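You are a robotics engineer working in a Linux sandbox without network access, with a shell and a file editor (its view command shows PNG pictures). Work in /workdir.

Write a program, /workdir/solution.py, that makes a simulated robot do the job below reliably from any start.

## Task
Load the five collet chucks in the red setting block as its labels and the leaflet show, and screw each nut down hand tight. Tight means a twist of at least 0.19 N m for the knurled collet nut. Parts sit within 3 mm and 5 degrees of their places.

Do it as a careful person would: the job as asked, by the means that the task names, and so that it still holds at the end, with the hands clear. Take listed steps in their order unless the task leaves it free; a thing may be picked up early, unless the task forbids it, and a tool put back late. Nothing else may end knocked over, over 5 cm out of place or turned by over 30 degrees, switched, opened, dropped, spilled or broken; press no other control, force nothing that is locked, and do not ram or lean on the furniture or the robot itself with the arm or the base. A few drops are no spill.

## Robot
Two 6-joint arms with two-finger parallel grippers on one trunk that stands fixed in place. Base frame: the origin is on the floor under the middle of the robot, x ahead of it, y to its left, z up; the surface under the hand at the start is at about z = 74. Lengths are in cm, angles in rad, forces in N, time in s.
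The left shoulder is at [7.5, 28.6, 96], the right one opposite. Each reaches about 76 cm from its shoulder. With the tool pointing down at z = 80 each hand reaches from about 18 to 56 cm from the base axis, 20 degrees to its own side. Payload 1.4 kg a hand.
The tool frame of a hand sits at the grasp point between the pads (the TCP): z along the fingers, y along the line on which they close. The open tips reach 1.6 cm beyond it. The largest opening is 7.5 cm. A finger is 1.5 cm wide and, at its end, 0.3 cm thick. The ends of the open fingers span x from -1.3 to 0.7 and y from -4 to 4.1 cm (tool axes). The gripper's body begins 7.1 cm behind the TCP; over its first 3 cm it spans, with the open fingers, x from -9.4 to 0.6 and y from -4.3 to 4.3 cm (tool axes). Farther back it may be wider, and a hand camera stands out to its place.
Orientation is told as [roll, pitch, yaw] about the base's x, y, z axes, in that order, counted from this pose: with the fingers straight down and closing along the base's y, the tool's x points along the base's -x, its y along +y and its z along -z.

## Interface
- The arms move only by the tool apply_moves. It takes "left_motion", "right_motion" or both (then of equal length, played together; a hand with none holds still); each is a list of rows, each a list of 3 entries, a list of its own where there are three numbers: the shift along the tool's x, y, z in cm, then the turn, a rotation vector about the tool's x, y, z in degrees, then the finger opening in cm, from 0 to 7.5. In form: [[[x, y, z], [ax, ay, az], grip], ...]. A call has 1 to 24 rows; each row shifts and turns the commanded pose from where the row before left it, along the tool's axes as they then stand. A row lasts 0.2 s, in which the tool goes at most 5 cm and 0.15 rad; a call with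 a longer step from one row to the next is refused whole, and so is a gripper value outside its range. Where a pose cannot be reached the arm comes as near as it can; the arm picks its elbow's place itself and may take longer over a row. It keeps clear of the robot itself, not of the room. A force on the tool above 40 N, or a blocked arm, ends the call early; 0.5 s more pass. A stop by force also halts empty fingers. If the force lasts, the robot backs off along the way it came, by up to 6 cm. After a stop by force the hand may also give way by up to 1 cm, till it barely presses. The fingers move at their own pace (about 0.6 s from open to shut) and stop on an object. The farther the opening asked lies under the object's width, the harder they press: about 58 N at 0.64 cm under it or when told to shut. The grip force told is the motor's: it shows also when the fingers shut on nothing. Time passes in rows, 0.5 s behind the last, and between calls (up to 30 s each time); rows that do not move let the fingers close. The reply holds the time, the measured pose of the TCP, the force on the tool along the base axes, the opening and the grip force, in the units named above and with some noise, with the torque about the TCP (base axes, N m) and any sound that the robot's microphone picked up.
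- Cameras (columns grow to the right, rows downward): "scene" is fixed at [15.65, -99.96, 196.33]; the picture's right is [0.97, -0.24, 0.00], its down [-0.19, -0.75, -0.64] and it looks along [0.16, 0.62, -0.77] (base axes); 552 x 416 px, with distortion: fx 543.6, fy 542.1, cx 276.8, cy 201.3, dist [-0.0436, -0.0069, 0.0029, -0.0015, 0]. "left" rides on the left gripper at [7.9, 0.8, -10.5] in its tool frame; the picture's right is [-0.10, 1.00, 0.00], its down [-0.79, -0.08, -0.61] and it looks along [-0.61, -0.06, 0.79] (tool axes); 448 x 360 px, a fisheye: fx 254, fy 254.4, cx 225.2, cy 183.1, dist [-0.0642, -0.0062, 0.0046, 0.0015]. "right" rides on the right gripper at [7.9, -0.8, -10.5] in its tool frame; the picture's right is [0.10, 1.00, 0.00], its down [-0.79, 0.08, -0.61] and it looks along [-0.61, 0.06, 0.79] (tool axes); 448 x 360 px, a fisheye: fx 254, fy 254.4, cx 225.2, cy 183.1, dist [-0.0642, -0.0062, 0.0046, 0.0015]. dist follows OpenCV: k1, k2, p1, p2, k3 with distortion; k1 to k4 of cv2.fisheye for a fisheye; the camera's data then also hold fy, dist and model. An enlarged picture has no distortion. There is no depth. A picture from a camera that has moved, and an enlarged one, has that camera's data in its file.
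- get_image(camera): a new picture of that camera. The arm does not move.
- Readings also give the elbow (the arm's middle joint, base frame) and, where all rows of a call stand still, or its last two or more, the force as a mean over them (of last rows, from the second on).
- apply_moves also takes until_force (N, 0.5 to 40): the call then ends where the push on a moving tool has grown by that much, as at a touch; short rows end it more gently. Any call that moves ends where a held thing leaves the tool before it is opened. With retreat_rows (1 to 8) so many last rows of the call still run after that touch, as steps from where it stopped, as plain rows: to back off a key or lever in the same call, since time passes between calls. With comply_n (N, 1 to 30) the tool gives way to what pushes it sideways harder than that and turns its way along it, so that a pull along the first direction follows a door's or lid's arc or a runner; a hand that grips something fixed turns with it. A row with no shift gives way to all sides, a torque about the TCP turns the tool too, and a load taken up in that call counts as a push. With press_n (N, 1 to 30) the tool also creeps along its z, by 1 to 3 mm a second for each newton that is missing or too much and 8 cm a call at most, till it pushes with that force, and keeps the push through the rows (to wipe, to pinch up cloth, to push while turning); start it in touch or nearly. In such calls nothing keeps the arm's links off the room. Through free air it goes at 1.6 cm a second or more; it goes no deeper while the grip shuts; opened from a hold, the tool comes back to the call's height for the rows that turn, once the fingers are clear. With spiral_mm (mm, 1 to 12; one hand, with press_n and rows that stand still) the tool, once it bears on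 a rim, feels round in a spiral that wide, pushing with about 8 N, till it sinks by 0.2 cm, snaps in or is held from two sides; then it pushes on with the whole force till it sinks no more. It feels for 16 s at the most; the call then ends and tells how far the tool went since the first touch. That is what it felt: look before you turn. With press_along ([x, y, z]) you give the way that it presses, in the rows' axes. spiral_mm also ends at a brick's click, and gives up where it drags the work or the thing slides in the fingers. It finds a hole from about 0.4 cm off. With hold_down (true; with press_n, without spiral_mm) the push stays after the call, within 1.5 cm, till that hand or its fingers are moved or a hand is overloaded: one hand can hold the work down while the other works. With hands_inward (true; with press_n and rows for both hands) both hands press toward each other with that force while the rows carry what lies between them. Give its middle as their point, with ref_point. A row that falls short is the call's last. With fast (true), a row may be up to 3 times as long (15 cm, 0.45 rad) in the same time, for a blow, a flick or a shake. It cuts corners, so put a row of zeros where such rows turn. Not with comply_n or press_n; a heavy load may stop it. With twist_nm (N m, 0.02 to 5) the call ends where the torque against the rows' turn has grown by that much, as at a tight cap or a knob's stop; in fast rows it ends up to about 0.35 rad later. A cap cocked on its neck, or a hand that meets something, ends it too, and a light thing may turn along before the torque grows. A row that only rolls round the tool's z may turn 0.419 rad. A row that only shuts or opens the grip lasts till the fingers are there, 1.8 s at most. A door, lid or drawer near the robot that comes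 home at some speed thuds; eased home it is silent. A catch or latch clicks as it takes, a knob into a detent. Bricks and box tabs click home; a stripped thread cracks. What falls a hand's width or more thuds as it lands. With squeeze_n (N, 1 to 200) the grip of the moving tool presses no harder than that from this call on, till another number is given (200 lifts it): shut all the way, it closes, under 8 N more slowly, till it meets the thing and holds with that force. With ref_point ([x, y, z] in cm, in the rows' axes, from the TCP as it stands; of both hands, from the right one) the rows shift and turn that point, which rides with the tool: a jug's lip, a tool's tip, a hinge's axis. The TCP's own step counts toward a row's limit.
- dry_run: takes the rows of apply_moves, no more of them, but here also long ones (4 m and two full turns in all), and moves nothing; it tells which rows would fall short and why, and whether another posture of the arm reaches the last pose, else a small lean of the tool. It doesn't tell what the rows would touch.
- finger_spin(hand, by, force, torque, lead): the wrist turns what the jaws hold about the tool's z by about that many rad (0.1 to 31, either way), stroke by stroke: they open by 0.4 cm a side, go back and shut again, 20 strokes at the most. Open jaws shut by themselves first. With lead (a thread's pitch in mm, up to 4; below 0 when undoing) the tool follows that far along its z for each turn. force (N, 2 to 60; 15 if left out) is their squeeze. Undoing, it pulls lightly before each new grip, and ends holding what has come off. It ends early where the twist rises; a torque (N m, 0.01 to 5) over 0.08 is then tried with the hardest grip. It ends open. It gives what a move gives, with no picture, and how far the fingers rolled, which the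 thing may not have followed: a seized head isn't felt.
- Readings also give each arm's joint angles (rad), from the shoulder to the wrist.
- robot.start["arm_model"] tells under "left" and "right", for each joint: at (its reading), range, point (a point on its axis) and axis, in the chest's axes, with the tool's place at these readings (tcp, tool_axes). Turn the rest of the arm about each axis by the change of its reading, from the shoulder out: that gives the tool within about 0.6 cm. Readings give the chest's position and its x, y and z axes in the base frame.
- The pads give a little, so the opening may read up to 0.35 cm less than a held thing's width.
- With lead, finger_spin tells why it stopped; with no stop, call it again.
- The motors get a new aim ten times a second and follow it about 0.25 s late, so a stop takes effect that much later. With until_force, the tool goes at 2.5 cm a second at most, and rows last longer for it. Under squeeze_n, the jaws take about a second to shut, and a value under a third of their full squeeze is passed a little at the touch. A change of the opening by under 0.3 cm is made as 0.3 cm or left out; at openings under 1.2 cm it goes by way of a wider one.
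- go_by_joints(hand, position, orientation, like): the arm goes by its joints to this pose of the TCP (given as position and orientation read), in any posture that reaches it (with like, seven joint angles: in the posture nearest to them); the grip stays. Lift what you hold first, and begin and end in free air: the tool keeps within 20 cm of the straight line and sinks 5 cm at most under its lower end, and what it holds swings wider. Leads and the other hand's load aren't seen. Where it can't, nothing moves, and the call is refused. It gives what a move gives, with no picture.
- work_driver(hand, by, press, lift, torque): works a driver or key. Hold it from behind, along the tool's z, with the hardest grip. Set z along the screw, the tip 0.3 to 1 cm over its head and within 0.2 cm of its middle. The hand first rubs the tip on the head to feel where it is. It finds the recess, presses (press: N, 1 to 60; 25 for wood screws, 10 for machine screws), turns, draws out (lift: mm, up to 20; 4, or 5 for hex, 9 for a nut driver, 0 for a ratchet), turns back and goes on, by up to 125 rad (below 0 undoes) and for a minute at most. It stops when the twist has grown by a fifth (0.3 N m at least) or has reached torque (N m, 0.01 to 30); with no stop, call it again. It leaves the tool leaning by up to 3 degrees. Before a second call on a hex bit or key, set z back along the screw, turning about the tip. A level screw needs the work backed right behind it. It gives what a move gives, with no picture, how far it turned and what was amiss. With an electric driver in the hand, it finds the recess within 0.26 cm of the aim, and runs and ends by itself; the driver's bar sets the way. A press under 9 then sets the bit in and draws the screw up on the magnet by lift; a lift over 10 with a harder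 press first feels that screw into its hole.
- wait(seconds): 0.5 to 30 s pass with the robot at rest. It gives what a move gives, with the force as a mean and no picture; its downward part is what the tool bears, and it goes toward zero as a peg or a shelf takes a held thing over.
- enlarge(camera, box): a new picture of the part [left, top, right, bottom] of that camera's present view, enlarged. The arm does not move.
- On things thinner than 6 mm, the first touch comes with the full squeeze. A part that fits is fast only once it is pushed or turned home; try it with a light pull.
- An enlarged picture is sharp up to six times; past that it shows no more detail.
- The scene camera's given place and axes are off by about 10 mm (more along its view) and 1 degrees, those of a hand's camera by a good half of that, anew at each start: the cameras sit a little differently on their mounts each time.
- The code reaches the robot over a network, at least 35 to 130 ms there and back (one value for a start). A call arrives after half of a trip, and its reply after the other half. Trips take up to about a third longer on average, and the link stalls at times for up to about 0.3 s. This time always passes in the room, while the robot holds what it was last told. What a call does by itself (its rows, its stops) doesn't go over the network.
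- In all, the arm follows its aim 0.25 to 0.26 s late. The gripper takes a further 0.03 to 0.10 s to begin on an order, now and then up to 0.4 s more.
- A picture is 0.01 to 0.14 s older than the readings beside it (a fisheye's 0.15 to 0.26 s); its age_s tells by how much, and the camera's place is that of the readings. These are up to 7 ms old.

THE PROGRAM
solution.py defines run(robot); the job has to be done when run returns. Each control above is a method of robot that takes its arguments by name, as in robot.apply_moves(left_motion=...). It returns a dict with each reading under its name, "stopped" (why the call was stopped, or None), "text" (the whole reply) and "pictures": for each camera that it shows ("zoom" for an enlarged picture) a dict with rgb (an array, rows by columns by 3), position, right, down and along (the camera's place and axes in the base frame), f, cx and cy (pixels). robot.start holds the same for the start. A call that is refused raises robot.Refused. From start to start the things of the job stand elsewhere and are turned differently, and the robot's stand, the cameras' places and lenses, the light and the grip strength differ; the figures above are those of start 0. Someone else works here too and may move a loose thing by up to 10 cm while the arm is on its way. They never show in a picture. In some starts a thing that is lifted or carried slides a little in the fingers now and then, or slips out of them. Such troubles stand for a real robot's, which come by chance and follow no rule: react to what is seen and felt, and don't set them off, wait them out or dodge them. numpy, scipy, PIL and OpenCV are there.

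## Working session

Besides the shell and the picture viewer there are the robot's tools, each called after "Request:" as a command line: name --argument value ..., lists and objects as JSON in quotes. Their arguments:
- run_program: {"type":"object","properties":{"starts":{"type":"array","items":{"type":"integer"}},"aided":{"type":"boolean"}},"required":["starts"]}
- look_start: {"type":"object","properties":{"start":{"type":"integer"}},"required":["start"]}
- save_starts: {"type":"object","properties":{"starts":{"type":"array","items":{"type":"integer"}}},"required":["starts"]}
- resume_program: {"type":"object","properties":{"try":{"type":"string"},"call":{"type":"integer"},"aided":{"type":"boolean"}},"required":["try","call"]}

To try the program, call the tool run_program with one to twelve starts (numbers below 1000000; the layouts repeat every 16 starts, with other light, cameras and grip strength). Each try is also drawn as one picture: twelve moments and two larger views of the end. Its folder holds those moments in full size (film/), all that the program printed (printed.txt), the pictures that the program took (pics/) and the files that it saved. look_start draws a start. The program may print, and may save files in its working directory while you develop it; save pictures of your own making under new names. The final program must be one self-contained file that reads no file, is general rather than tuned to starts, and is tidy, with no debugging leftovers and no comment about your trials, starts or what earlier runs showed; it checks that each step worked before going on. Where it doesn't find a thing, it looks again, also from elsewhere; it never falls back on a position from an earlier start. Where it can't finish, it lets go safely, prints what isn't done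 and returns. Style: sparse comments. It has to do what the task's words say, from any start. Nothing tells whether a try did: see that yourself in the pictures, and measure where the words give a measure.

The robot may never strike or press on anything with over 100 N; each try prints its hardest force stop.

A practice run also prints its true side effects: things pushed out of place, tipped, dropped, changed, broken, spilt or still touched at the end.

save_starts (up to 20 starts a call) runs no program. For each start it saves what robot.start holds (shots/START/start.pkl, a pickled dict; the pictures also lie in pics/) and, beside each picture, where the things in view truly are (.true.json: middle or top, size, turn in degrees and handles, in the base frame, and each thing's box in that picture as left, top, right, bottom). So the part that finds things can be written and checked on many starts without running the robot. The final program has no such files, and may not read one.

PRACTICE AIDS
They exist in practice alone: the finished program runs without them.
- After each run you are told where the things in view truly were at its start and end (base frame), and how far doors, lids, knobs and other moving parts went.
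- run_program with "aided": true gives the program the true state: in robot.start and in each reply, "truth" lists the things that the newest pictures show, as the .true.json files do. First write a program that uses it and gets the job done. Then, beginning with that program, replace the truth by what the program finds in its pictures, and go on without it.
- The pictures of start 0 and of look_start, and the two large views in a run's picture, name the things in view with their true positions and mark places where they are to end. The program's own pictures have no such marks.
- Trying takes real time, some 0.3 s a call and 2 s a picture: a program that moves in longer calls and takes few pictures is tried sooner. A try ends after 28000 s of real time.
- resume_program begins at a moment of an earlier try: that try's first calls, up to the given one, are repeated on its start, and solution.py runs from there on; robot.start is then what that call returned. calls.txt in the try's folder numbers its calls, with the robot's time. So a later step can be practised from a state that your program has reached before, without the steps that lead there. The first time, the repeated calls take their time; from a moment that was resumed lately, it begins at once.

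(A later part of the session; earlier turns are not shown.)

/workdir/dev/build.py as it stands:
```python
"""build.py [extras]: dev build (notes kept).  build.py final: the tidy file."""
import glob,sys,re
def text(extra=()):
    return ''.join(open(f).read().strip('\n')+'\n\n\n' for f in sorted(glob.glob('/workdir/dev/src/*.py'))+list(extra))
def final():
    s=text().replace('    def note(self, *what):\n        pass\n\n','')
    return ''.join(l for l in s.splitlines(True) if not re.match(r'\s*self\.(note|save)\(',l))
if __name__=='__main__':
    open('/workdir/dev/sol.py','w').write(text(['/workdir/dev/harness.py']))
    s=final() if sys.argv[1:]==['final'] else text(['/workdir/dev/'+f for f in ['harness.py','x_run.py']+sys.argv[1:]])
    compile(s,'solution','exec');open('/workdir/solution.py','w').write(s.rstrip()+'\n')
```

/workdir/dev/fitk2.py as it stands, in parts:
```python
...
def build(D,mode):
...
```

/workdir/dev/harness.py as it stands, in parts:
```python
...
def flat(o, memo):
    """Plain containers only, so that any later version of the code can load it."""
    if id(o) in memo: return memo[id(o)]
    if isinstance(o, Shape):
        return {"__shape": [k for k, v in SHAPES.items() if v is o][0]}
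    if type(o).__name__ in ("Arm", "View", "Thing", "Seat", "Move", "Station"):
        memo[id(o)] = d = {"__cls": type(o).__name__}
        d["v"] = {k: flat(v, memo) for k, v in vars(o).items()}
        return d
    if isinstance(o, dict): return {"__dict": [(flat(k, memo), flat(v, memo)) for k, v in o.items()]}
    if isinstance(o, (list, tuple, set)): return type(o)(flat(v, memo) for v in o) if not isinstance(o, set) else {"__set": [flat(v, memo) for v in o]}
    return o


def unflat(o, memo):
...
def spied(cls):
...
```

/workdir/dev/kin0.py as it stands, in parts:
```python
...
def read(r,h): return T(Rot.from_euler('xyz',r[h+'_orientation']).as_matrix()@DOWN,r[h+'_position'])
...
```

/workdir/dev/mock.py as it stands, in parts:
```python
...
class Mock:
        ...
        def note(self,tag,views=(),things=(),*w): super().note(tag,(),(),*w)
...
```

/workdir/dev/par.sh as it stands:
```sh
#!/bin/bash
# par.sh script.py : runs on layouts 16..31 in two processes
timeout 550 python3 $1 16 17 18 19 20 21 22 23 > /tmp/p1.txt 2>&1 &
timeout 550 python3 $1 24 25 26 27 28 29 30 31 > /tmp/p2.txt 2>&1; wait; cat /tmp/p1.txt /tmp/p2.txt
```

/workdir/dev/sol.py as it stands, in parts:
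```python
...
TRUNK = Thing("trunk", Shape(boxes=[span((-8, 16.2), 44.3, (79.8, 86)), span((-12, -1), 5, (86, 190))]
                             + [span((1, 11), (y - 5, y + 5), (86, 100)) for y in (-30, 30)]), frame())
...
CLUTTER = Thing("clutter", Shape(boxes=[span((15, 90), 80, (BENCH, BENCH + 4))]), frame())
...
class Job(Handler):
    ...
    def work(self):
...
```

```bash
cd /workdir/dev; ./par.sh mock.py; head -70 /tmp/m/16/log.txt
```

```text
All five chucks are loaded and tight.
16 sim 1609 calls 860 pics 185 cpu 24 moves 21 trouble 0 set()
All five chucks are loaded and tight.
17 sim 1674 calls 918 pics 191 cpu 30 moves 23 trouble 0 set()
Stopped: no hand can take the nut
Not done: nut for 9 mm
18 sim 1521 calls 866 pics 174 cpu 31 moves 20 trouble 9 {' no hand can take the nut'}
Stopped: no hand can take the chuck
Not done: chuck for 12 mm, collet for 6 mm, collet for 8 mm, collet for 9 mm, collet for 10 mm, collet for 12 mm, cutter for 6 mm, cutter for 8 mm, cutter for 9 mm, cutter for 10 mm, cutter for 12 mm, nut for 6 mm, nut for 8 mm, nut for 9 mm, nut for 10 mm, nut for 12 mm
19 sim 241 calls 162 pics 45 cpu 11 moves 5 trouble 9 {' no hand can take the chuck'}
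All five chucks are loaded and tight.
20 sim 1802 calls 1010 pics 193 cpu 27 moves 23 trouble 0 set()
Stopped: no hand can take the collet
Not done: collet for 6 mm, cutter for 6 mm, cutter for 8 mm, cutter for 9 mm, cutter for 10 mm, cutter for 12 mm, nut for 6 mm, nut for 8 mm, nut for 9 mm, nut for 10 mm, nut for 12 mm
21 sim 443 calls 299 pics 86 cpu 21 moves 11 trouble 9 {' no hand can take the collet'}
All five chucks are loaded and tight.
22 sim 1806 calls 1000 pics 193 cpu 28 moves 23 trouble 0 set()
All five chucks are loaded and tight.
23 sim 1790 calls 996 pics 192 cpu 29 moves 23 trouble 0 set()
Stopped: search
Not done: nut for 9 mm
24 sim 1593 calls 914 pics 176 cpu 24 moves 21 trouble 9 {' search'}
Stopped: no hand can take the nut
Not done: nut for 8 mm
25 sim 1488 calls 822 pics 178 cpu 32 moves 21 trouble 9 {' no hand can take the nut'}
All five chucks are loaded and tight.
26 sim 1736 calls 932 pics 195 cpu 38 moves 24 trouble 0 set()
All five chucks are loaded and tight.
27 sim 1735 calls 930 pics 198 cpu 35 moves 25 trouble 0 set()
All five chucks are loaded and tight.
28 sim 1836 calls 1034 pics 188 cpu 27 moves 22 trouble 0 set()
All five chucks are loaded and tight.
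29 sim 1628 calls 879 pics 186 cpu 28 moves 21 trouble 0 set()
All five chucks are loaded and tight.
30 sim 1701 calls 943 pics 182 cpu 27 moves 20 trouble 0 set()
All five chucks are loaded and tight.
31 sim 1744 calls 968 pics 184 cpu 24 moves 20 trouble 0 set()
[0 t0 r2 c2] MOVE chuck@[42.2 37.6 76. ] left 1.11 to 8 [51.28 -3.53 74.75] 11.08 40.00
[2 t3 r2 c2] pregrasp 0.80 [0. 0. 0.]
[5 t8 r2 c2] closed 2.62 2.72 [ 0. -0.  0.  0. -0. -0.]
[12 t21 r2 c2] guide 0.80
[12 t21 r2 c2] hold 0.80 [0. 0. 0.] [ 0. -0. -0.]
[13 t23 r2 c2] steer 0 [ 0.02  0.01 -0.01] [-0.53 -0.03  0.  ]
[15 t23 r2 c2] guide 0.80
[15 t23 r2 c2] hold 0.80 [0. 0. 0.] [ 0. -0. -0.]
[16 t24 r2 c2] steer 0 [ 0.02  0.   -0.01] [-0.55 -0.04  0.  ]
[17 t26 r2 c2] steer 0 [ 0.04 -0.02 -0.03] [-0.55 -0.05  0.  ]
[18 t27 r2 c2] steer 0 [ 0.02  0.01 -0.01] [-0.56 -0.05  0.  ]
[23 t32 r2 c2] locate 0.80 0.80 [0. 0. 0.] [0. 0. 1.]
[23 t32 r2 c2] slot 0.22
[27 t42 r2 c2] surround right 2.31 12.82 0.80 [0. 0. 0.]
[31 t49 r3 c2] twist 2.62 12.82 12.81 -0.60 [0 0 0] [0 0 0] None
[36 t53 r3 c3] locate 0.80 0.80 [0. 0. 0.] [0. 0. 1.]
[36 t53 r3 c3] MOVE chuck@[43.1  0.9 76.2] right 1.11 to 9 [51.3  -9.93 74.75] 11.32 50.00
[38 t55 r3 c3] pregrasp 0.80 [0. 0. 0.]
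[41 t60 r3 c3] closed 2.62 2.72 [ 0.  0.  0. -0.  0.  0.]
[48 t74 r4 c3] guide 0.80
[48 t74 r4 c3] hold 0.80 [0. 0. 0.] [-0. -0.  0.]
[49 t76 r4 c4] steer 0 [0.01 0.06 0.02] [-0.1  -0.07  0.  ]
[51 t76 r4 c4] guide 0.80
[51 t76 r4 c4] hold 0.80 [0. 0. 0.] [-0.  0.  0.]
[52 t78 r4 c4] steer 0 [ 0.01  0.01 -0.01] [-0.08 -0.07  0.  ]
[53 t80 r4 c4] steer 0 [ 0.07  0.01 -0.02] [-0.07 -0.06  0.  ]
[54 t81 r4 c4] steer 0 [ 0.01 -0.   -0.  ] [-0.07 -0.06  0.  ]
[59 t85 r4 c4] locate 0.80 0.80 [0. 0. 0.] [0. 0. 1.]
[59 t85 r4 c4] slot 0.22
[62 t94 r4 c4] surround right 2.31 12.82 0.80 [0. 0. 0.]
[66 t100 r4 c4] twist 2.62 12.82 12.82 -0.60 [0 0 0] [0 0 0] None
[71 t104 r4 c4] locate 0.80 0.80 [0. 0. 0.] [0. 0. 1.]
[71 t104 r4 c4] MOVE chuck@[28.3 -1.7 75.9] right 1.35 to 10 [ 51.33 -16.33  74.75] 10.39 80.00
[73 t107 r4 c4] pregrasp 0.80 [0. 0. 0.]
[76 t112 r5 c4] closed 2.62 2.72 [ 0.  0.  0. -0.  0.  0.]
[82 t123 r5 c5] guide 0.80
[82 t123 r5 c5] hold 0.80 [0. 0. 0.] [0. 0. 0.]
[83 t125 r5 c5] steer 0 [-0.05  0.18 -0.01] [-0.38 -0.8   0.  ]
[85 t125 r5 c5] guide 0.80
[85 t125 r5 c5] hold 0.80 [0. 0. 0.] [-0. -0.  0.]
[86 t126 r5 c5] steer 0 [-0.    0.02  0.  ] [-0.01  0.01  0.  ]
[87 t128 r5 c5] steer 0 [ 0.02 -0.   -0.01] [-0.  0.  0.]
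[88 t129 r5 c5] steer 0 [ 0. -0. -0.] [-0.  0.  0.]
[93 t134 r5 c5] locate 0.80 0.80 [0. 0. 0.] [0. 0. 1.]
[95 t140 r5 c5] slot 0.22
[98 t146 r5 c5] surround right 2.22 12.00 0.80 [0. 0. 0.]
[102 t153 r5 c5] twist 2.62 12.00 12.17 -0.62 [0 0 0] [0 0 0] None
[107 t156 r5 c5] locate 0.80 0.80 [0. 0. 0.] [0. 0. 1.]
[107 t156 r6 c6] MOVE chuck@[57.3 24.7 75.8] left 1.61 to 12 [ 51.35 -22.73  74.75] 10.35 90.00
[109 t160 r6 c6] pregrasp 0.80 [0. 0. 0.]
[112 t165 r6 c6] closed 2.62 2.72 [ 0.   -0.01 -0.    0.    0.   -0.  ]
[119 t179 r6 c6] guide 0.80
[119 t179 r6 c6] hold 0.80 [0. 0. 0.] [-0.  0.  0.]
[120 t181 r6 c6] steer 0 [ 0.02 -0.01 -0.01] [-0.41  0.59  0.  ]
[122 t181 r6 c6] guide 0.80
[122 t181 r6 c6] hold 0.80 [0. 0. 0.] [-0. -0. -0.]
[123 t183 r6 c6] steer 0 [ 0.01  0.01 -0.01] [-0.42  0.58  0.  ]
[124 t184 r6 c6] steer 0 [ 0.04 -0.03 -0.02] [-0.45  0.56  0.  ]
[125 t186 r6 c6] steer 0 [ 0.03  0.   -0.  ] [-0.46  0.56  0.  ]
[130 t191 r6 c6] locate 0.80 0.80 [0. 0. 0.] [0. 0. 1.]
[132 t196 r6 c6] slot 0.22
[136 t206 r6 c6] surround right 2.26 12.00 0.80 [0. 0. 0.]
[140 t213 r6 c6] twist 2.62 12.00 12.15 -0.60 [0 0 0] [0 0 0] None
[145 t216 r6 c6] locate 0.80 0.80 [0. 0. 0.] [0. 0. 1.]
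[145 t216 r7 c7] MOVE chuck@[26.8 32.1 75.9] left 2.28 to 6 [51.25  2.87 74.75] 11.98 70.00
[147 t219 r7 c7] pregrasp 0.80 [0. 0. 0.]
[150 t224 r7 c7] closed 2.66 2.76 [ 0.01 -0.   -0.    0.    0.    0.  ]
[156 t235 r7 c7] guide 0.80
[156 t235 r7 c7] hold 0.80 [0. 0. 0.] [ 0.  0. -0.]
[157 t237 r7 c7] steer 0 [-0.01  0.    0.01] [-0.08  0.64  0.  ]
```

```bash
cd /workdir/dev; cat > x_run.py <<'E'
class Leave(BaseException):
    pass


def run(robot):
    import types, sys
    m, live = sys.modules.get(__name__), "/workdir/dev/live.py"
    m = types.SimpleNamespace(**globals())
    stamp = lambda: os.path.getmtime(live) if os.path.exists(live) else 0
    seen, job = stamp(), spied(Job)(robot, RESUME(robot) if "RESUME" in globals() else None)
    while True:
        save = job.save
        def check(tag=""):
            save(tag)
            if os.path.exists("/workdir/dev/STOP") or os.path.exists("STOP") or stamp() != seen: raise Leave
        job.save = check
        job.SKIP = job.SKIP + ("save", "SKIP")
        try:
            job.work(); break
        except Leave:
            pass
        except Exception:
            traceback.print_exc(file=job.log); job.log.flush(); print(traceback.format_exc()[-400:])
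            for _ in range(600):
                if os.path.exists("/workdir/dev/STOP") or os.path.exists("STOP") or stamp() != seen: break
                time.sleep(2)
        if stamp() == seen: break
        seen = stamp(); time.sleep(0.5)
        state = m.flat({k: v for k, v in vars(job).items() if k not in job.SKIP}, {})
        m = types.ModuleType("live%d" % seen); sys.modules[m.__name__] = m
        exec(compile(open(live).read(), live, "exec"), vars(m))
        new = object.__new__(m.spied(m.Job))
        vars(new).update({k: v for k, v in vars(job).items() if k in job.SKIP and k not in ("save", "SKIP")}, **m.unflat(state, {}))
        job = new; job.note("RELOADED")
    job.note("END")
E
python3 - <<'E'
p='build.py';s=open(p).read()
s=s.replace("    s=final() if","    if sys.argv[1:]==['live']:\n        s=text(['/workdir/dev/harness.py']);compile(s,'live','exec');open('/workdir/dev/live.py','w').write(s);sys.argv.pop()\n    s=final() if")
open(p,'w').write(s)
p='harness.py';s=open(p).read()
s=s.replace("    if isinstance(o, Shape):\n","    if o is TRUNK or o is CLUTTER: return None\n    if isinstance(o, Shape):\n")
open(p,'w').write(s)
E
python3 build.py; rm -f STOP
```

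```text
(no output)
```

Request:
run_program --starts '[16,17,23,30]'

```text
start 16: the program ran to its end; ended at 1318 s after 813 calls; force stops 0; side effects: none; picture: runs/019_start16/film.png
truly, at the start (base frame, cm): collet chuck middle [26.6, 31.9, 75.9], turned -30.0 degrees; red collet middle [63.2, -41.4, 75.8], turned 23.0 degrees; gold twist drill middle [47.3, -37.4, 79.0], turned -86.0 degrees; collet chuck middle [41.9, 37.4, 76.2], turned -117.0 degrees; yellow collet middle [57.3, -30.6, 74.9], turned 61.0 degrees; silver slot drill middle [48.1, -49.4, 78.0], turned -86.0 degrees; collet chuck middle [42.7, 0.8, 76.2], turned -44.0 degrees; green collet middle [56.8, -38.2, 75.8], turned -51.0 degrees; grey reamer middle [47.8, -45.4, 79.6], turned -86.0 degrees; collet chuck middle [28.1, -1.7, 75.9], turned 134.0 degrees; blue collet middle [29.8, -43.1, 75.8], turned -129.0 degrees; black spot drill middle [47.0, -33.4, 78.4], turned -86.0 degrees; collet chuck middle [57.0, 24.5, 75.9], turned 113.0 degrees; white collet middle [39.8, -7.7, 75.8], turned -10.0 degrees; purple end mill middle [47.6, -41.4, 78.5], turned -86.0 degrees; knurled collet nut middle [61.3, -29.8, 75.1], turned -138.0 degrees
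truly, at the end (base frame, cm): collet chuck middle [51.0, 2.8, 81.0], turned -90.0 degrees; red collet middle [50.9, 2.8, 86.8], turned 71.0 degrees; gold twist drill middle [51.0, 2.8, 89.6], turned -81.0 degrees; collet chuck middle [51.0, -3.6, 81.0], turned -92.0 degrees; yellow collet middle [51.0, -3.6, 86.8], turned 8.0 degrees; silver slot drill middle [51.0, -3.6, 88.6], turned 8.0 degrees; collet chuck middle [51.0, -10.0, 81.0], turned 90.0 degrees; green collet middle [51.0, -10.0, 86.8], turned -51.0 degrees; grey reamer middle [51.0, -10.0, 90.2], turned -19.0 degrees; collet chuck middle [51.0, -16.4, 81.0], turned 89.0 degrees; blue collet middle [51.0, -16.4, 86.8], turned -81.0 degrees; black spot drill middle [51.0, -16.4, 89.0], turned 158.0 degrees; collet chuck middle [51.0, -22.8, 81.0], turned 90.0 degrees; white collet middle [51.0, -22.7, 86.8], turned -147.0 degrees; purple end mill middle [51.0, -22.7, 89.1], turned -27.0 degrees; knurled collet nut middle [51.0, -22.8, 87.6], turned -135.0 degrees
Stopped: stopped in row 24 (right hand): the held thing left the tool; the commanded pose is now the measured one
Not done: nut for 6 mm, nut for 8 mm, nut for 9 mm, nut for 10 mm, nut for 12 mm

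start 17: the program ran to its end; ended at 1620 s after 955 calls; force stops 0; side effects: none; picture: runs/019_start17/film.png
truly, at the start (base frame, cm): collet chuck middle [40.3, 26.1, 75.9], turned 63.0 degrees; red collet middle [62.5, -8.8, 75.8], turned 78.0 degrees; gold twist drill middle [50.5, -19.2, 79.0], turned -101.0 degrees; collet chuck middle [32.7, 33.1, 81.0], turned -13.0 degrees; yellow collet middle [45.3, -23.5, 75.0], turned -90.0 degrees; silver slot drill middle [48.2, -31.0, 78.0], turned -101.0 degrees; collet chuck middle [26.4, 20.1, 76.2], turned -147.0 degrees; green collet middle [60.6, -3.5, 75.8], turned -149.0 degrees; grey reamer middle [49.0, -27.0, 79.6], turned -101.0 degrees; collet chuck middle [38.2, 59.5, 76.2], turned -86.0 degrees; blue collet middle [34.0, -7.9, 75.8], turned -33.0 degrees; black spot drill middle [51.3, -15.3, 78.4], turned -101.0 degrees; collet chuck middle [52.2, 38.2, 76.2], turned 8.0 degrees; white collet middle [26.7, -18.7, 75.8], turned 159.0 degrees; purple end mill middle [49.8, -23.1, 78.5], turned -101.0 degrees; knurled collet nut middle [37.3, 16.2, 75.1], turned 150.0 degrees
truly, at the end (base frame, cm): collet chuck middle [51.0, 22.9, 81.0], turned 90.0 degrees; red collet middle [51.0, 22.8, 86.8], turned 37.0 degrees; gold twist drill middle [51.0, 22.8, 89.6], turned -113.0 degrees; collet chuck middle [51.0, 16.4, 81.0], turned -88.0 degrees; yellow collet middle [50.9, 16.4, 86.8], turned -58.0 degrees; silver slot drill middle [50.9, 16.4, 88.6], turned -134.0 degrees; collet chuck middle [51.0, -2.8, 81.0], turned 90.0 degrees; green collet middle [51.0, 10.0, 86.8], turned 161.0 degrees; grey reamer middle [51.0, 10.0, 90.2], turned -150.0 degrees; collet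 chuck middle [51.0, 10.0, 81.0], turned 88.0 degrees; blue collet middle [51.0, 3.6, 86.8], turned -107.0 degrees; black spot drill middle [51.0, 3.6, 89.0], turned -66.0 degrees; collet chuck middle [51.0, 3.6, 81.0], turned 88.0 degrees; white collet middle [50.9, -2.8, 86.8], turned 76.0 degrees; purple end mill middle [50.9, -2.8, 89.1], turned 150.0 degrees; knurled collet nut middle [37.3, 16.2, 75.1], turned 150.0 degrees
Stopped: stopped in row 22 (left hand): the held thing left the tool; the commanded pose is now the measured one
Not done: nut for 6 mm, nut for 8 mm, nut for 9 mm, nut for 10 mm, nut for 12 mm

start 23: the program ran to its end; ended at 148 s after 84 calls; force stops 0; side effects: none; picture: runs/019_start23/film.png
truly, at the start (base frame, cm): collet chuck middle [42.6, 39.0, 75.9], turned 90.0 degrees; red collet middle [73.0, -28.5, 75.8], turned 175.0 degrees; gold twist drill middle [53.9, -35.0, 79.0], turned -92.0 degrees; collet chuck middle [45.5, 12.4, 75.9], turned -86.0 degrees; yellow collet middle [34.2, -31.6, 75.8], turned -9.0 degrees; silver slot drill middle [53.6, -47.0, 78.0], turned -92.0 degrees; collet chuck middle [42.8, 1.6, 76.2], turned 63.0 degrees; green collet middle [42.2, -9.4, 75.8], turned 133.0 degrees; grey reamer middle [53.7, -43.0, 79.6], turned -92.0 degrees; collet chuck middle [61.1, 20.1, 76.2], turned 27.0 degrees; blue collet middle [48.2, -55.3, 75.8], turned 2.0 degrees; black spot drill middle [54.0, -31.0, 78.4], turned -92.0 degrees; collet chuck middle [37.8, 10.1, 75.9], turned -122.0 degrees; white collet middle [46.9, -45.6, 76.6], turned 115.0 degrees; purple end mill middle [53.8, -39.0, 78.5], turned -92.0 degrees; knurled collet nut middle [43.4, -19.0, 75.1], turned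 136.0 degrees
truly, at the end (base frame, cm): collet chuck middle [56.0, -11.4, 81.0], turned 90.0 degrees; red collet middle [73.0, -28.5, 75.8], turned 175.0 degrees; gold twist drill middle [53.9, -35.0, 79.0], turned -92.0 degrees; collet chuck middle [45.5, 12.4, 75.9], turned -86.0 degrees; yellow collet middle [34.2, -31.6, 75.8], turned -9.0 degrees; silver slot drill middle [53.6, -47.0, 78.0], turned -92.0 degrees; collet chuck middle [42.8, 1.6, 76.2], turned 63.0 degrees; green collet middle [42.2, -9.4, 75.8], turned 133.0 degrees; grey reamer middle [53.7, -43.0, 79.6], turned -92.0 degrees; collet chuck middle [61.1, 20.1, 76.2], turned 27.0 degrees; blue collet middle [48.2, -55.3, 75.8], turned 2.0 degrees; black spot drill middle [54.0, -31.0, 78.4], turned -92.0 degrees; collet chuck middle [35.6, -5.6, 76.0], turned -19.0 degrees; white collet middle [46.9, -45.6, 76.6], turned 115.0 degrees; purple end mill middle [53.8, -39.0, 78.5], turned -92.0 degrees; knurled collet nut middle [43.4, -19.0, 75.1], turned 136.0 degrees
n self.search(kind)
           ~~~~~~~~~~~^^^^^^
  File "solution.py", line 2028, in search
    self.inspect(self.hints.pop())
    ~~~~~~~~~~~~^^^^^^^^^^^^^^^^^^
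  File "solution.py", line 2016, in inspect
    for arm in [arms[0], arms[0], arms[abs(spot[1]) < 20], arms[0]]:
                                  ~~~~^^^^^^^^^^^^^^^^^^^
TypeError: list indices must be integers or slices, not numpy.bool

start 30: the program ran to its end; ended at 2498 s after 1400 calls; force stops 0; side effects: none; picture: runs/019_start30/film.png
truly, at the start (base frame, cm): collet chuck middle [37.6, 37.0, 81.0], turned -90.0 degrees; red collet middle [39.4, -30.3, 75.8], turned 52.0 degrees; gold twist drill middle [53.2, -29.2, 79.0], turned -88.0 degrees; collet chuck middle [45.5, 47.5, 75.9], turned -107.0 degrees; yellow collet middle [39.3, -5.5, 75.8], turned -7.0 degrees; silver slot drill middle [53.7, -41.2, 78.0], turned -88.0 degrees; collet chuck middle [35.5, 6.9, 76.2], turned -128.0 degrees; green collet middle [46.8, -4.3, 75.8], turned 106.0 degrees; grey reamer middle [53.6, -37.2, 79.6], turned -88.0 degrees; collet chuck middle [33.2, 15.2, 76.2], turned -94.0 degrees; blue collet middle [58.7, -23.1, 75.8], turned -20.0 degrees; black spot drill middle [53.1, -25.2, 78.4], turned -88.0 degrees; collet chuck middle [49.2, 14.8, 76.2], turned -37.0 degrees; white collet middle [47.4, -14.0, 75.8], turned 72.0 degrees; purple end mill middle [53.4, -33.2, 78.5], turned -88.0 degrees; knurled collet nut middle [42.0, -12.2, 75.1], turned 146.0 degrees
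truly, at the end (base frame, cm): collet chuck middle [56.0, 6.4, 81.0], turned -91.0 degrees; red collet middle [56.0, 12.9, 86.8], turned 55.0 degrees; gold twist drill middle [56.0, 12.8, 89.6], turned -35.0 degrees; collet chuck middle [56.0, 12.9, 81.0], turned 90.0 degrees; yellow collet middle [55.9, 6.4, 86.8], turned 58.0 degrees; silver slot drill middle [56.0, 6.4, 88.6], turned -153.0 degrees; collet chuck middle [56.0, -6.4, 81.0], turned 89.0 degrees; green collet middle [56.0, 0.1, 86.8], turned 30.0 degrees; grey reamer middle [56.0, 0.1, 90.2], turned -90.0 degrees; collet chuck middle [56.0, 0.1, 81.0], turned 90.0 degrees; blue collet middle [56.0, -6.4, 86.8], turned -20.0 degrees; black spot drill middle [56.0, -6.4, 89.0], turned -20.0 degrees; collet chuck middle [56.0, -12.8, 81.0], turned 89.0 degrees; white collet middle [56.0, -12.8, 86.8], turned -31.0 degrees; purple end mill middle [56.0, -12.8, 89.1], turned -31.0 degrees; knurled collet nut middle [56.0, 12.9, 87.6], turned -153.0 degrees
All five chucks are loaded and tight.
```

```bash
cd /workdir/runs; for s in 16 17 23 30; do echo == $s; grep -c . 019_start$s/log.txt; grep -E "TROUBLE|SOUND|  call" 019_start$s/log.txt | grep -v "torque grew" | cut -c1-170 | head -24; tail -1 019_start$s/log.txt; done
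```

```text
== 16
364
  call 678 apply_moves {'twist_nm': 0.35} -> stopped in row 23 (right hand): the held thing left the tool; the commanded pose is now the measured one
[678 t1045 r1797 c71] TROUBLE stopped in row 23 (right hand): the held thing left the tool; the commanded pose is now the measured one
  call 698 apply_moves {'twist_nm': 0.35} -> stopped in row 4 (right hand): the held thing left the tool; the commanded pose is now the measured one
[698 t1089 r1879 c71] TROUBLE stopped in row 4 (right hand): the held thing left the tool; the commanded pose is now the measured one
  call 717 apply_moves {'twist_nm': 0.35} -> stopped in row 17 (right hand): the held thing left the tool; the commanded pose is now the measured one
[717 t1130 r1963 c72] TROUBLE stopped in row 17 (right hand): the held thing left the tool; the commanded pose is now the measured one
  call 730 apply_moves {'twist_nm': 0.35} -> stopped in row 22 (right hand): the held thing left the tool; the commanded pose is now the measured one
[730 t1154 r2014 c73] TROUBLE stopped in row 22 (right hand): the held thing left the tool; the commanded pose is now the measured one
  call 749 apply_moves {'twist_nm': 0.35} -> stopped in row 24 (right hand): the held thing left the tool; the commanded pose is now the measured one
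[749 t1196 r2101 c74] TROUBLE stopped in row 24 (right hand): the held thing left the tool; the commanded pose is now the measured one
  call 763 apply_moves {'twist_nm': 0.35} -> stopped in row 23 (right hand): the held thing left the tool; the commanded pose is now the measured one
[763 t1221 r2147 c75] TROUBLE stopped in row 23 (right hand): the held thing left the tool; the commanded pose is now the measured one
  call 780 apply_moves {'twist_nm': 0.35} -> stopped in row 12 (right hand): the held thing left the tool; the commanded pose is now the measured one
[780 t1260 r2225 c76] TROUBLE stopped in row 12 (right hand): the held thing left the tool; the commanded pose is now the measured one
  call 792 apply_moves {'twist_nm': 0.35} -> stopped in row 24 (right hand): the held thing left the tool; the commanded pose is now the measured one
[792 t1282 r2268 c76] TROUBLE stopped in row 24 (right hand): the held thing left the tool; the commanded pose is now the measured one
  call 806 apply_moves {'twist_nm': 0.35} -> stopped in row 24 (right hand): the held thing left the tool; the commanded pose is now the measured one
[806 t1309 r2320 c77] TROUBLE stopped in row 24 (right hand): the held thing left the tool; the commanded pose is now the measured one
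[813 t1318 r2336 c77] END
== 17
424
  call 203 apply_moves {} -> stopped in row 24 (right hand): the arm was blocked; the commanded pose is now the measured one
[203 t355 r655 c46] TROUBLE stopped in row 24 (right hand): the arm was blocked; the commanded pose is now the measured one
  call 766 apply_moves {'twist_nm': 0.35} -> stopped in row 4 (left hand): the held thing left the tool; the commanded pose is now the measured one
[766 t1180 r2126 c83] TROUBLE stopped in row 4 (left hand): the held thing left the tool; the commanded pose is now the measured one
  call 786 apply_moves {'twist_nm': 0.35} -> stopped in row 20 (left hand): the held thing left the tool; the commanded pose is now the measured one
[786 t1221 r2208 c84] TROUBLE stopped in row 20 (left hand): the held thing left the tool; the commanded pose is now the measured one
  call 830 apply_moves {'twist_nm': 0.35} -> stopped in row 18 (left hand): the held thing left the tool; the commanded pose is now the measured one
[830 t1349 r2493 c86] TROUBLE stopped in row 18 (left hand): the held thing left the tool; the commanded pose is now the measured one
  call 844 apply_moves {'twist_nm': 0.35} -> stopped in row 24 (left hand): the held thing left the tool; the commanded pose is now the measured one
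[844 t1376 r2548 c86] TROUBLE stopped in row 24 (left hand): the held thing left the tool; the commanded pose is now the measured one
[851 t1386 r2565 c87] TROUBLE out of reach
[877 t1441 r2669 c89] TROUBLE the nut is not down tight
  call 902 apply_moves {'twist_nm': 0.35} -> stopped in row 11 (left hand): the held thing left the tool; the commanded pose is now the measured one
[902 t1508 r2778 c90] TROUBLE stopped in row 11 (left hand): the held thing left the tool; the commanded pose is now the measured one
[934 t1574 r2869 c91] TROUBLE the nut is not down tight
  call 947 apply_moves {'twist_nm': 0.35} -> stopped in row 22 (left hand): the held thing left the tool; the commanded pose is now the measured one
[947 t1606 r2917 c91] TROUBLE stopped in row 22 (left hand): the held thing left the tool; the commanded pose is now the measured one
[955 t1620 r2936 c92] END
== 23
44
[84 t148 r1496 c35] END
== 30
577
  call 669 apply_moves {'twist_nm': 0.35} -> stopped in row 19 (right hand): the held thing left the tool; the commanded pose is now the measured one
[669 t952 r1697 c76] TROUBLE stopped in row 19 (right hand): the held thing left the tool; the commanded pose is now the measured one
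  call 987 apply_moves {'twist_nm': 0.35} -> stopped in row 22 (right hand): the held thing left the tool; the commanded pose is now the measured one
[987 t1698 r3113 c87] TROUBLE stopped in row 22 (right hand): the held thing left the tool; the commanded pose is now the measured one
  call 1344 apply_moves {'twist_nm': 0.35} -> stopped in row 17 (left hand): the held thing left the tool; the commanded pose is now the measured one
[1344 t2384 r4251 c95] TROUBLE stopped in row 17 (left hand): the held thing left the tool; the commanded pose is now the measured one
[1400 t2498 r4466 c96] END
```

View /workdir/runs/019_start30/film.png

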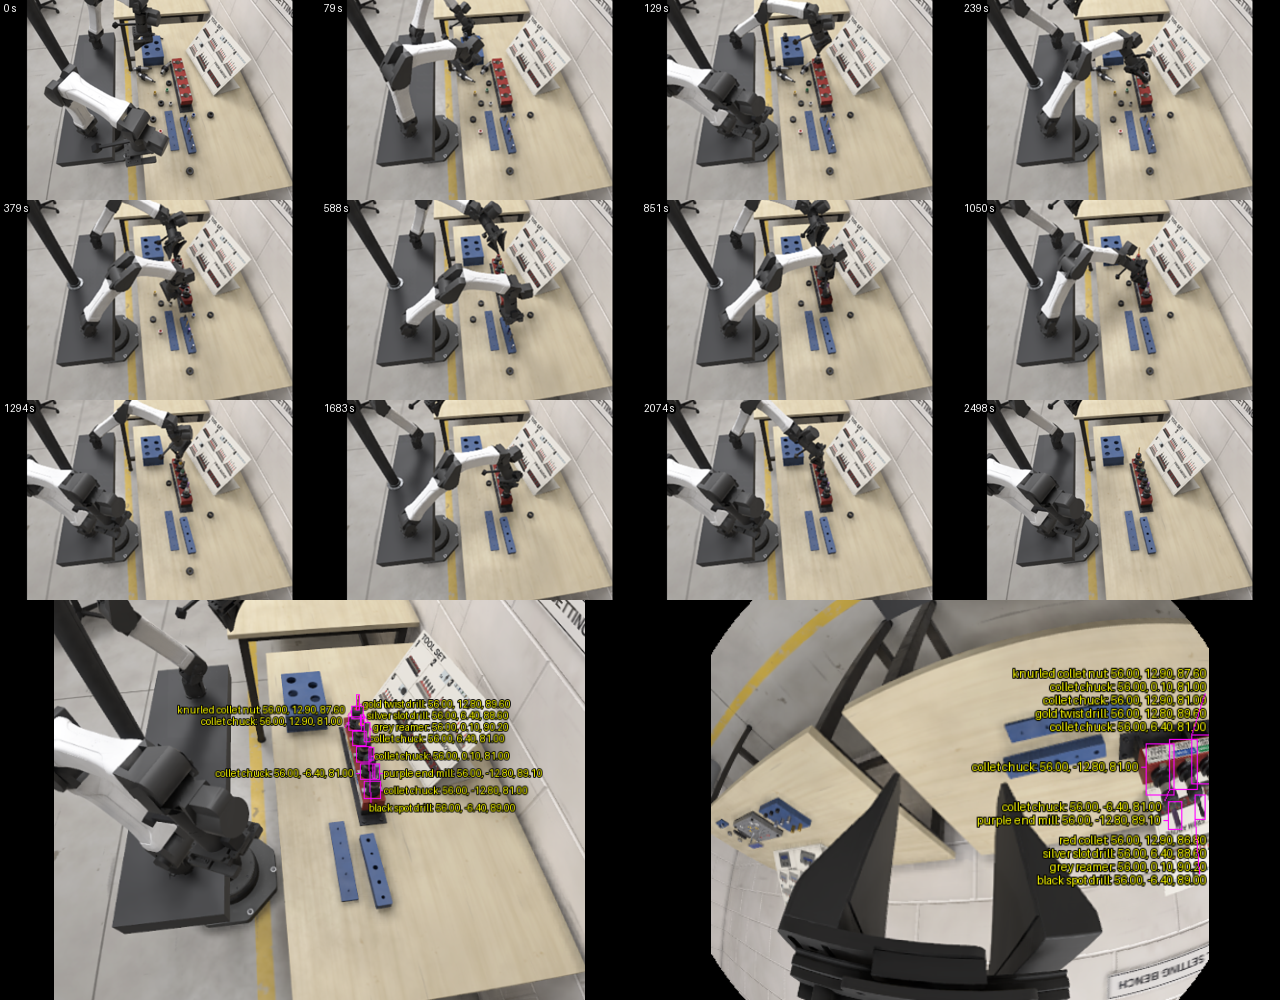

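```bash
cd /workdir/runs; grep -n "MOVE" 019_start30/log.txt | cut -c1-140; awk '/MOVE nut/{n++} n==1' 019_start30/log.txt | cut -c1-175 | grep -v SAVED
```

```text
3:[37 t38 r136 c34] MOVE chuck@[45.2 47.2 75.8] left 0.45 to 6 [55.61 12.34 74.75] 11.08 40.00
33:[96 t148 r314 c38] MOVE chuck@[37.2 36.8 81. ] left 0.52 to 8 [55.6   5.94 74.75] 11.39 30.00
51:[138 t216 r447 c40] MOVE chuck@[48.8 14.4 76.1] right 0.62 to 12 [ 55.56 -13.26  74.75] 11.08 40.00
78:[195 t293 r579 c44] MOVE chuck@[32.8 14.8 76.2] right 1.29 to 9 [55.59 -0.46 74.75] 10.35 90.00
92:[219 t330 r642 c46] MOVE chuck@[35.1  6.5 76.2] right 0.80 to 10 [55.57 -6.86 74.75] 10.44 70.00
107:[247 t372 r715 c50] MOVE collet12@[ 46.9 -14.5  75.8] right 0.53 to 12 [ 55.56 -13.26  85.  ] 3.36 20.00
123:[275 t405 r779 c52] MOVE collet10@[ 58.2 -23.7  75.8] right 0.76 to 10 [55.57 -6.86 85.  ] 3.29 30.00
136:[300 t436 r839 c54] MOVE collet8@[38.8 -5.9 75.9] left 0.77 to 8 [55.6   5.94 85.  ] 3.29 30.00
152:[330 t472 r903 c55] MOVE collet9@[46.3 -4.8 75.8] left 1.03 to 9 [55.59 -0.46 85.  ] 3.19 40.00
171:[364 t513 r974 c57] MOVE collet6@[ 38.8 -30.9  75.8] right 1.31 to 6 [55.61 12.34 85.  ] 3.07 50.00
185:[390 t547 r1032 c59] MOVE cutter10@[ 52.6 -25.8  78.5] right 0.28 to 10 [55.57 -6.86 85.  ] 5.60 30.00
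205:[425 t583 r1095 c61] MOVE cutter12@[ 52.9 -33.8  78.6] right 0.28 to 12 [ 55.56 -13.26  85.  ] 5.60 30.00
222:[455 t616 r1149 c63] MOVE cutter9@[ 53.1 -37.8  79.7] right 0.49 to 9 [55.59 -0.46 85.  ] 5.53 40.00
245:[495 t660 r1226 c66] MOVE cutter8@[ 53.3 -41.8  78. ] right 0.78 to 8 [55.6   5.94 85.  ] 5.16 50.00
265:[532 t704 r1294 c68] MOVE cutter6@[ 52.7 -29.8  79.1] right 1.09 to 6 [55.61 12.34 85.  ] 5.40 60.00
289:[568 t740 r1363 c71] MOVE nut@[ 35.8 -22.5  75.2] right 0.54 to 10 [55.57 -6.86 87.1 ] 1.94 30.00
356:[756 t1131 r2023 c79] MOVE nut@[ 41.5 -12.7  75.1] left 0.57 to 6 [55.61 12.34 87.1 ] 1.94 30.00
400:[878 t1429 r2673 c83] MOVE nut@[ 50.2 -52.1  75. ] right 0.68 to 12 [ 55.56 -13.26  87.1 ] 1.94 30.00
451:[1020 t1754 r3204 c89] MOVE nut@[48.4  1.5 75.1] left 0.86 to 8 [55.6   5.94 87.1 ] 1.84 40.00
518:[1234 t2149 r3856 c93] MOVE nut@[ 68.2 -23.9  75. ] right 0.87 to 9 [55.59 -0.46 87.1 ] 1.84 40.00
[568 t740 r1363 c71] MOVE nut@[ 35.8 -22.5  75.2] right 0.54 to 10 [55.57 -6.86 87.1 ] 1.94 30.00
[570 t744 r1369 c71] n144_pregrasp 0.70 [ 0.22 -0.    0.05]
[574 t750 r1375 c71] closed 3.40 3.50 [ 0.06  0.07  0.04 -0.01 -0.    0.  ]
[579 t757 r1390 c71] n145_guide 0.75
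[579 t757 r1391 c71] n146_hold 0.70 [-0.06  0.11 -0.07] [-1.16  0.2   0.06]
[582 t761 r1398 c71] steer 2 [0.01 0.11 0.23] [0.18 0.17 0.  ]
[584 t761 r1401 c71] n147_guide 0.79
[584 t761 r1403 c73] n148_hold 0.65 [-0.06  0.   -0.19] [ 0.17 -0.33  0.01]
[585 t763 r1406 c73] steer 0 [ 0.01 -0.05 -0.02] [0.21 0.5  0.  ]
[587 t763 r1409 c73] n149_guide 0.80
[587 t763 r1410 c74] n150_hold 0.69 [-0.06  0.01  0.16] [ 0.08  0.55 -0.01]
[588 t766 r1415 c74] steer 0 [-0.04 -0.1   0.05] [-0.26  0.19  0.  ]
[589 t768 r1418 c74] steer 0 [ 0.19 -0.05  0.43] [-0.45  0.65  0.  ]
[591 t768 r1421 c74] n151_guide 0.80
[591 t768 r1421 c74] n152_hold 0.65 [ 0.11 -0.03  0.28] [ 0.43  0.53 -0.02]
[593 t770 r1426 c74] steer 1 [-0.02 -0.02  0.07] [-0.3  -0.06  0.  ]
[595 t770 r1428 c75] n153_guide 0.79
[595 t770 r1428 c75] n154_hold 0.65 [ 0.01 -0.02 -0.03] [-0.35 -0.32 -0.  ]
[596 t772 r1432 c75] steer 0 [0.02 0.03 0.08] [0.13 0.07 0.  ]
[601 t776 r1441 c75] n155_locate 0.89 0.62 [ 0.03 -0.01  0.04] [0. 0. 1.]
[603 t780 r1447 c76] n156_surround right 6.13 -96.00 0.73 [0.07 0.11 0.32]
[609 t791 r1466 c76] twist 3.44 -96.00 -95.19 -0.09 [-4.1 -3.4  1. ] [ 0.   -0.01  0.06] None
[613 t802 r1485 c76] twist 3.48 -96.00 -95.59 -0.16 [-5.  -3.6 -0.1] [-0.04  0.    0.06] None
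[617 t812 r1503 c76] twist 3.44 -96.00 -95.40 -0.05 [2.6 1.4 0.7] [0.04 0.03 0.12] None
[621 t823 r1518 c76] twist 3.40 -96.00 -95.60 -0.09 [-4.  -3.7 -0.4] [0.03 0.03 0.07] None
[625 t834 r1533 c76] twist 3.37 -96.00 -95.52 -0.01 [8.4 5.5 1. ] [-0.09  0.09  0.03] None
[629 t844 r1548 c76] twist 3.37 -96.00 -95.53 -0.02 [5.3 2.4 0. ] [-0.02  0.07  0.13] None
[633 t855 r1564 c76] twist 3.37 -96.00 -95.56 -0.05 [-2.7 -1.  -0.6] [0.01 0.04 0.1 ] None
[637 t866 r1581 c76] twist 3.37 -96.00 -95.58 -0.08 [-4.3 -3.3 -0.1] [-0.02  0.04  0.1 ] None
[641 t876 r1597 c76] twist 3.37 -96.00 -95.35 -0.09 [ 5.5  4.  -0.1] [-0.03  0.07  0.08] None
[645 t887 r1610 c76] twist 3.37 -96.00 -95.31 -0.12 [-4.4 -3.4  0.5] [ 0.04 -0.01  0.08] None
[649 t898 r1625 c76] twist 3.37 -96.00 -95.47 -0.10 [-4.7 -4.2 -0.9] [-0.01  0.03  0.08] None
[653 t908 r1640 c76] twist 3.37 -96.00 -95.30 -0.09 [-3.9 -1.8 -0.1] [0.02 0.04 0.12] None
[657 t918 r1652 c76] twist 3.37 -96.00 -95.31 -0.13 [-3.9 -3.2 -0.3] [-0.04  0.03  0.08] None
[661 t929 r1666 c76] twist 3.37 -96.00 -95.63 -0.10 [-9.2 -4.9  0.3] [ 0.03 -0.06  0.09] None
[665 t940 r1680 c76] twist 3.37 -96.00 -95.48 -0.13 [-10.3  -6.7   1.4] [-0.01  0.    0.04] None
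  call 669 apply_moves {'twist_nm': 0.35} -> stopped in row 19 (right hand): the held thing left the tool; the commanded pose is now the measured one
[669 t952 r1697 c76] twist 0.67 -96.00 -97.02 0.71 [2.5 1.6 1.6] [-0.03  0.02  0.  ] stopped in row 19 (right hand): the held thing left the tool; the commanded pose is now th
[669 t952 r1697 c76] TROUBLE stopped in row 19 (right hand): the held thing left the tool; the commanded pose is now the measured one
[675 t957 r1705 c77] n157_locate 0.79 0.60 [ 0.02  0.01 -0.52] [-0.    0.01  1.  ]
[678 t966 r1713 c77] n158_surround right 7.81 -48.00 0.79 [-0.15  0.24  0.17]
[682 t975 r1725 c77] twist 3.37 -48.00 -47.34 -0.03 [-4.4 -1.7  1.3] [ 0.02 -0.01  0.05] None
[686 t985 r1740 c77] twist 3.37 -48.00 -47.22 0.02 [-1.7 -2.9 -0.1] [-0.08  0.    0.07] None
[690 t994 r1753 c77] twist 3.37 -48.00 -47.56 -0.07 [-2.2 -3.3 -0.8] [-0.01  0.01  0.08] None
[694 t1003 r1767 c77] twist 3.40 -48.00 -47.19 -0.00 [-1.8 -3.4 -0.3] [ 0.   -0.04  0.1 ] None
[698 t1012 r1781 c77] twist 3.40 -48.00 -47.15 -0.02 [-3.1 -2.7 -0.6] [ 0.07 -0.06  0.12] None
[702 t1021 r1799 c77] twist 3.40 -48.00 -47.45 -0.05 [-4.1 -3.6 -0.2] [ 0.08 -0.02  0.13] None
[706 t1030 r1816 c77] twist 3.40 -48.00 -47.46 -0.03 [-4.1 -4.6  0. ] [ 0.05 -0.04  0.12] None
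[710 t1039 r1833 c77] twist 3.40 -48.00 -47.42 -0.03 [-1.7 -0.8 -0.3] [-0.04  0.06  0.05] None
[714 t1048 r1850 c77] twist 3.40 -48.00 -47.47 -0.03 [-2.6 -4.  -0.8] [0.01 0.01 0.11] None
[718 t1058 r1868 c78] twist 3.40 -48.00 -46.90 -0.04 [ 0.3 -1.4  0.6] [0.01 0.03 0.16] None
[722 t1067 r1887 c78] twist 3.40 -48.00 -46.99 -0.05 [-2.6 -2.8  1.1] [ 0.05 -0.01  0.13] None
[726 t1076 r1905 c78] twist 3.44 -48.00 -47.26 -0.03 [-4.5 -3.5 -0.4] [-0.05  0.02  0.08] None
  call 730 apply_moves {'twist_nm': 0.35} -> stopped in row 7 (right hand): the torque grew by the amount asked; the commanded pose is now the measured one
[730 t1084 r1921 c78] twist 3.40 -48.00 -27.83 0.01 [0.3 2.5 0.6] [ 0.03  0.06 -0.09] stopped in row 7 (right hand): the torque grew by the amount asked; the commanded pose is
[734 t1095 r1944 c78] twist 3.40 -48.00 -46.96 -0.03 [-4.2 -1.7  1.4] [ 0.09 -0.01  0.17] None
[738 t1103 r1962 c78] twist 3.44 -48.00 -46.90 0.02 [-6.8 -6.1 -0.1] [ 0.1  -0.03  0.26] None
[742 t1112 r1982 c78] twist 3.44 -48.00 -47.01 -0.02 [-3.2 -4.1 -0.3] [ 0.11 -0.01  0.21] None
  call 746 apply_moves {'twist_nm': 0.35} -> stopped in row 3 (right hand): the torque grew by the amount asked; the commanded pose is now the measured one
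[746 t1118 r1993 c78] twist 3.44 -48.00 -1.51 -0.03 [0.1 0.4 0.4] [ 0.04  0.04 -0.14] stopped in row 3 (right hand): the torque grew by the amount asked; the commanded pose is
  call 750 apply_moves {'twist_nm': 0.35} -> stopped in row 13 (right hand): the torque grew by the amount asked; the commanded pose is now the measured one
[750 t1126 r2013 c78] twist 3.44 -48.00 -33.30 0.00 [ 0.9  2.4 -0.1] [ 0.07  0.09 -0.1 ] stopped in row 13 (right hand): the torque grew by the amount asked; the commanded pos
[756 t1131 r2023 c78] n159_locate 0.86 0.69 [-0.02 -0.   -0.6 ] [0.01 0.   1.  ]
[756 t1131 r2023 c78] tightened 2 2.14 -0.60
```

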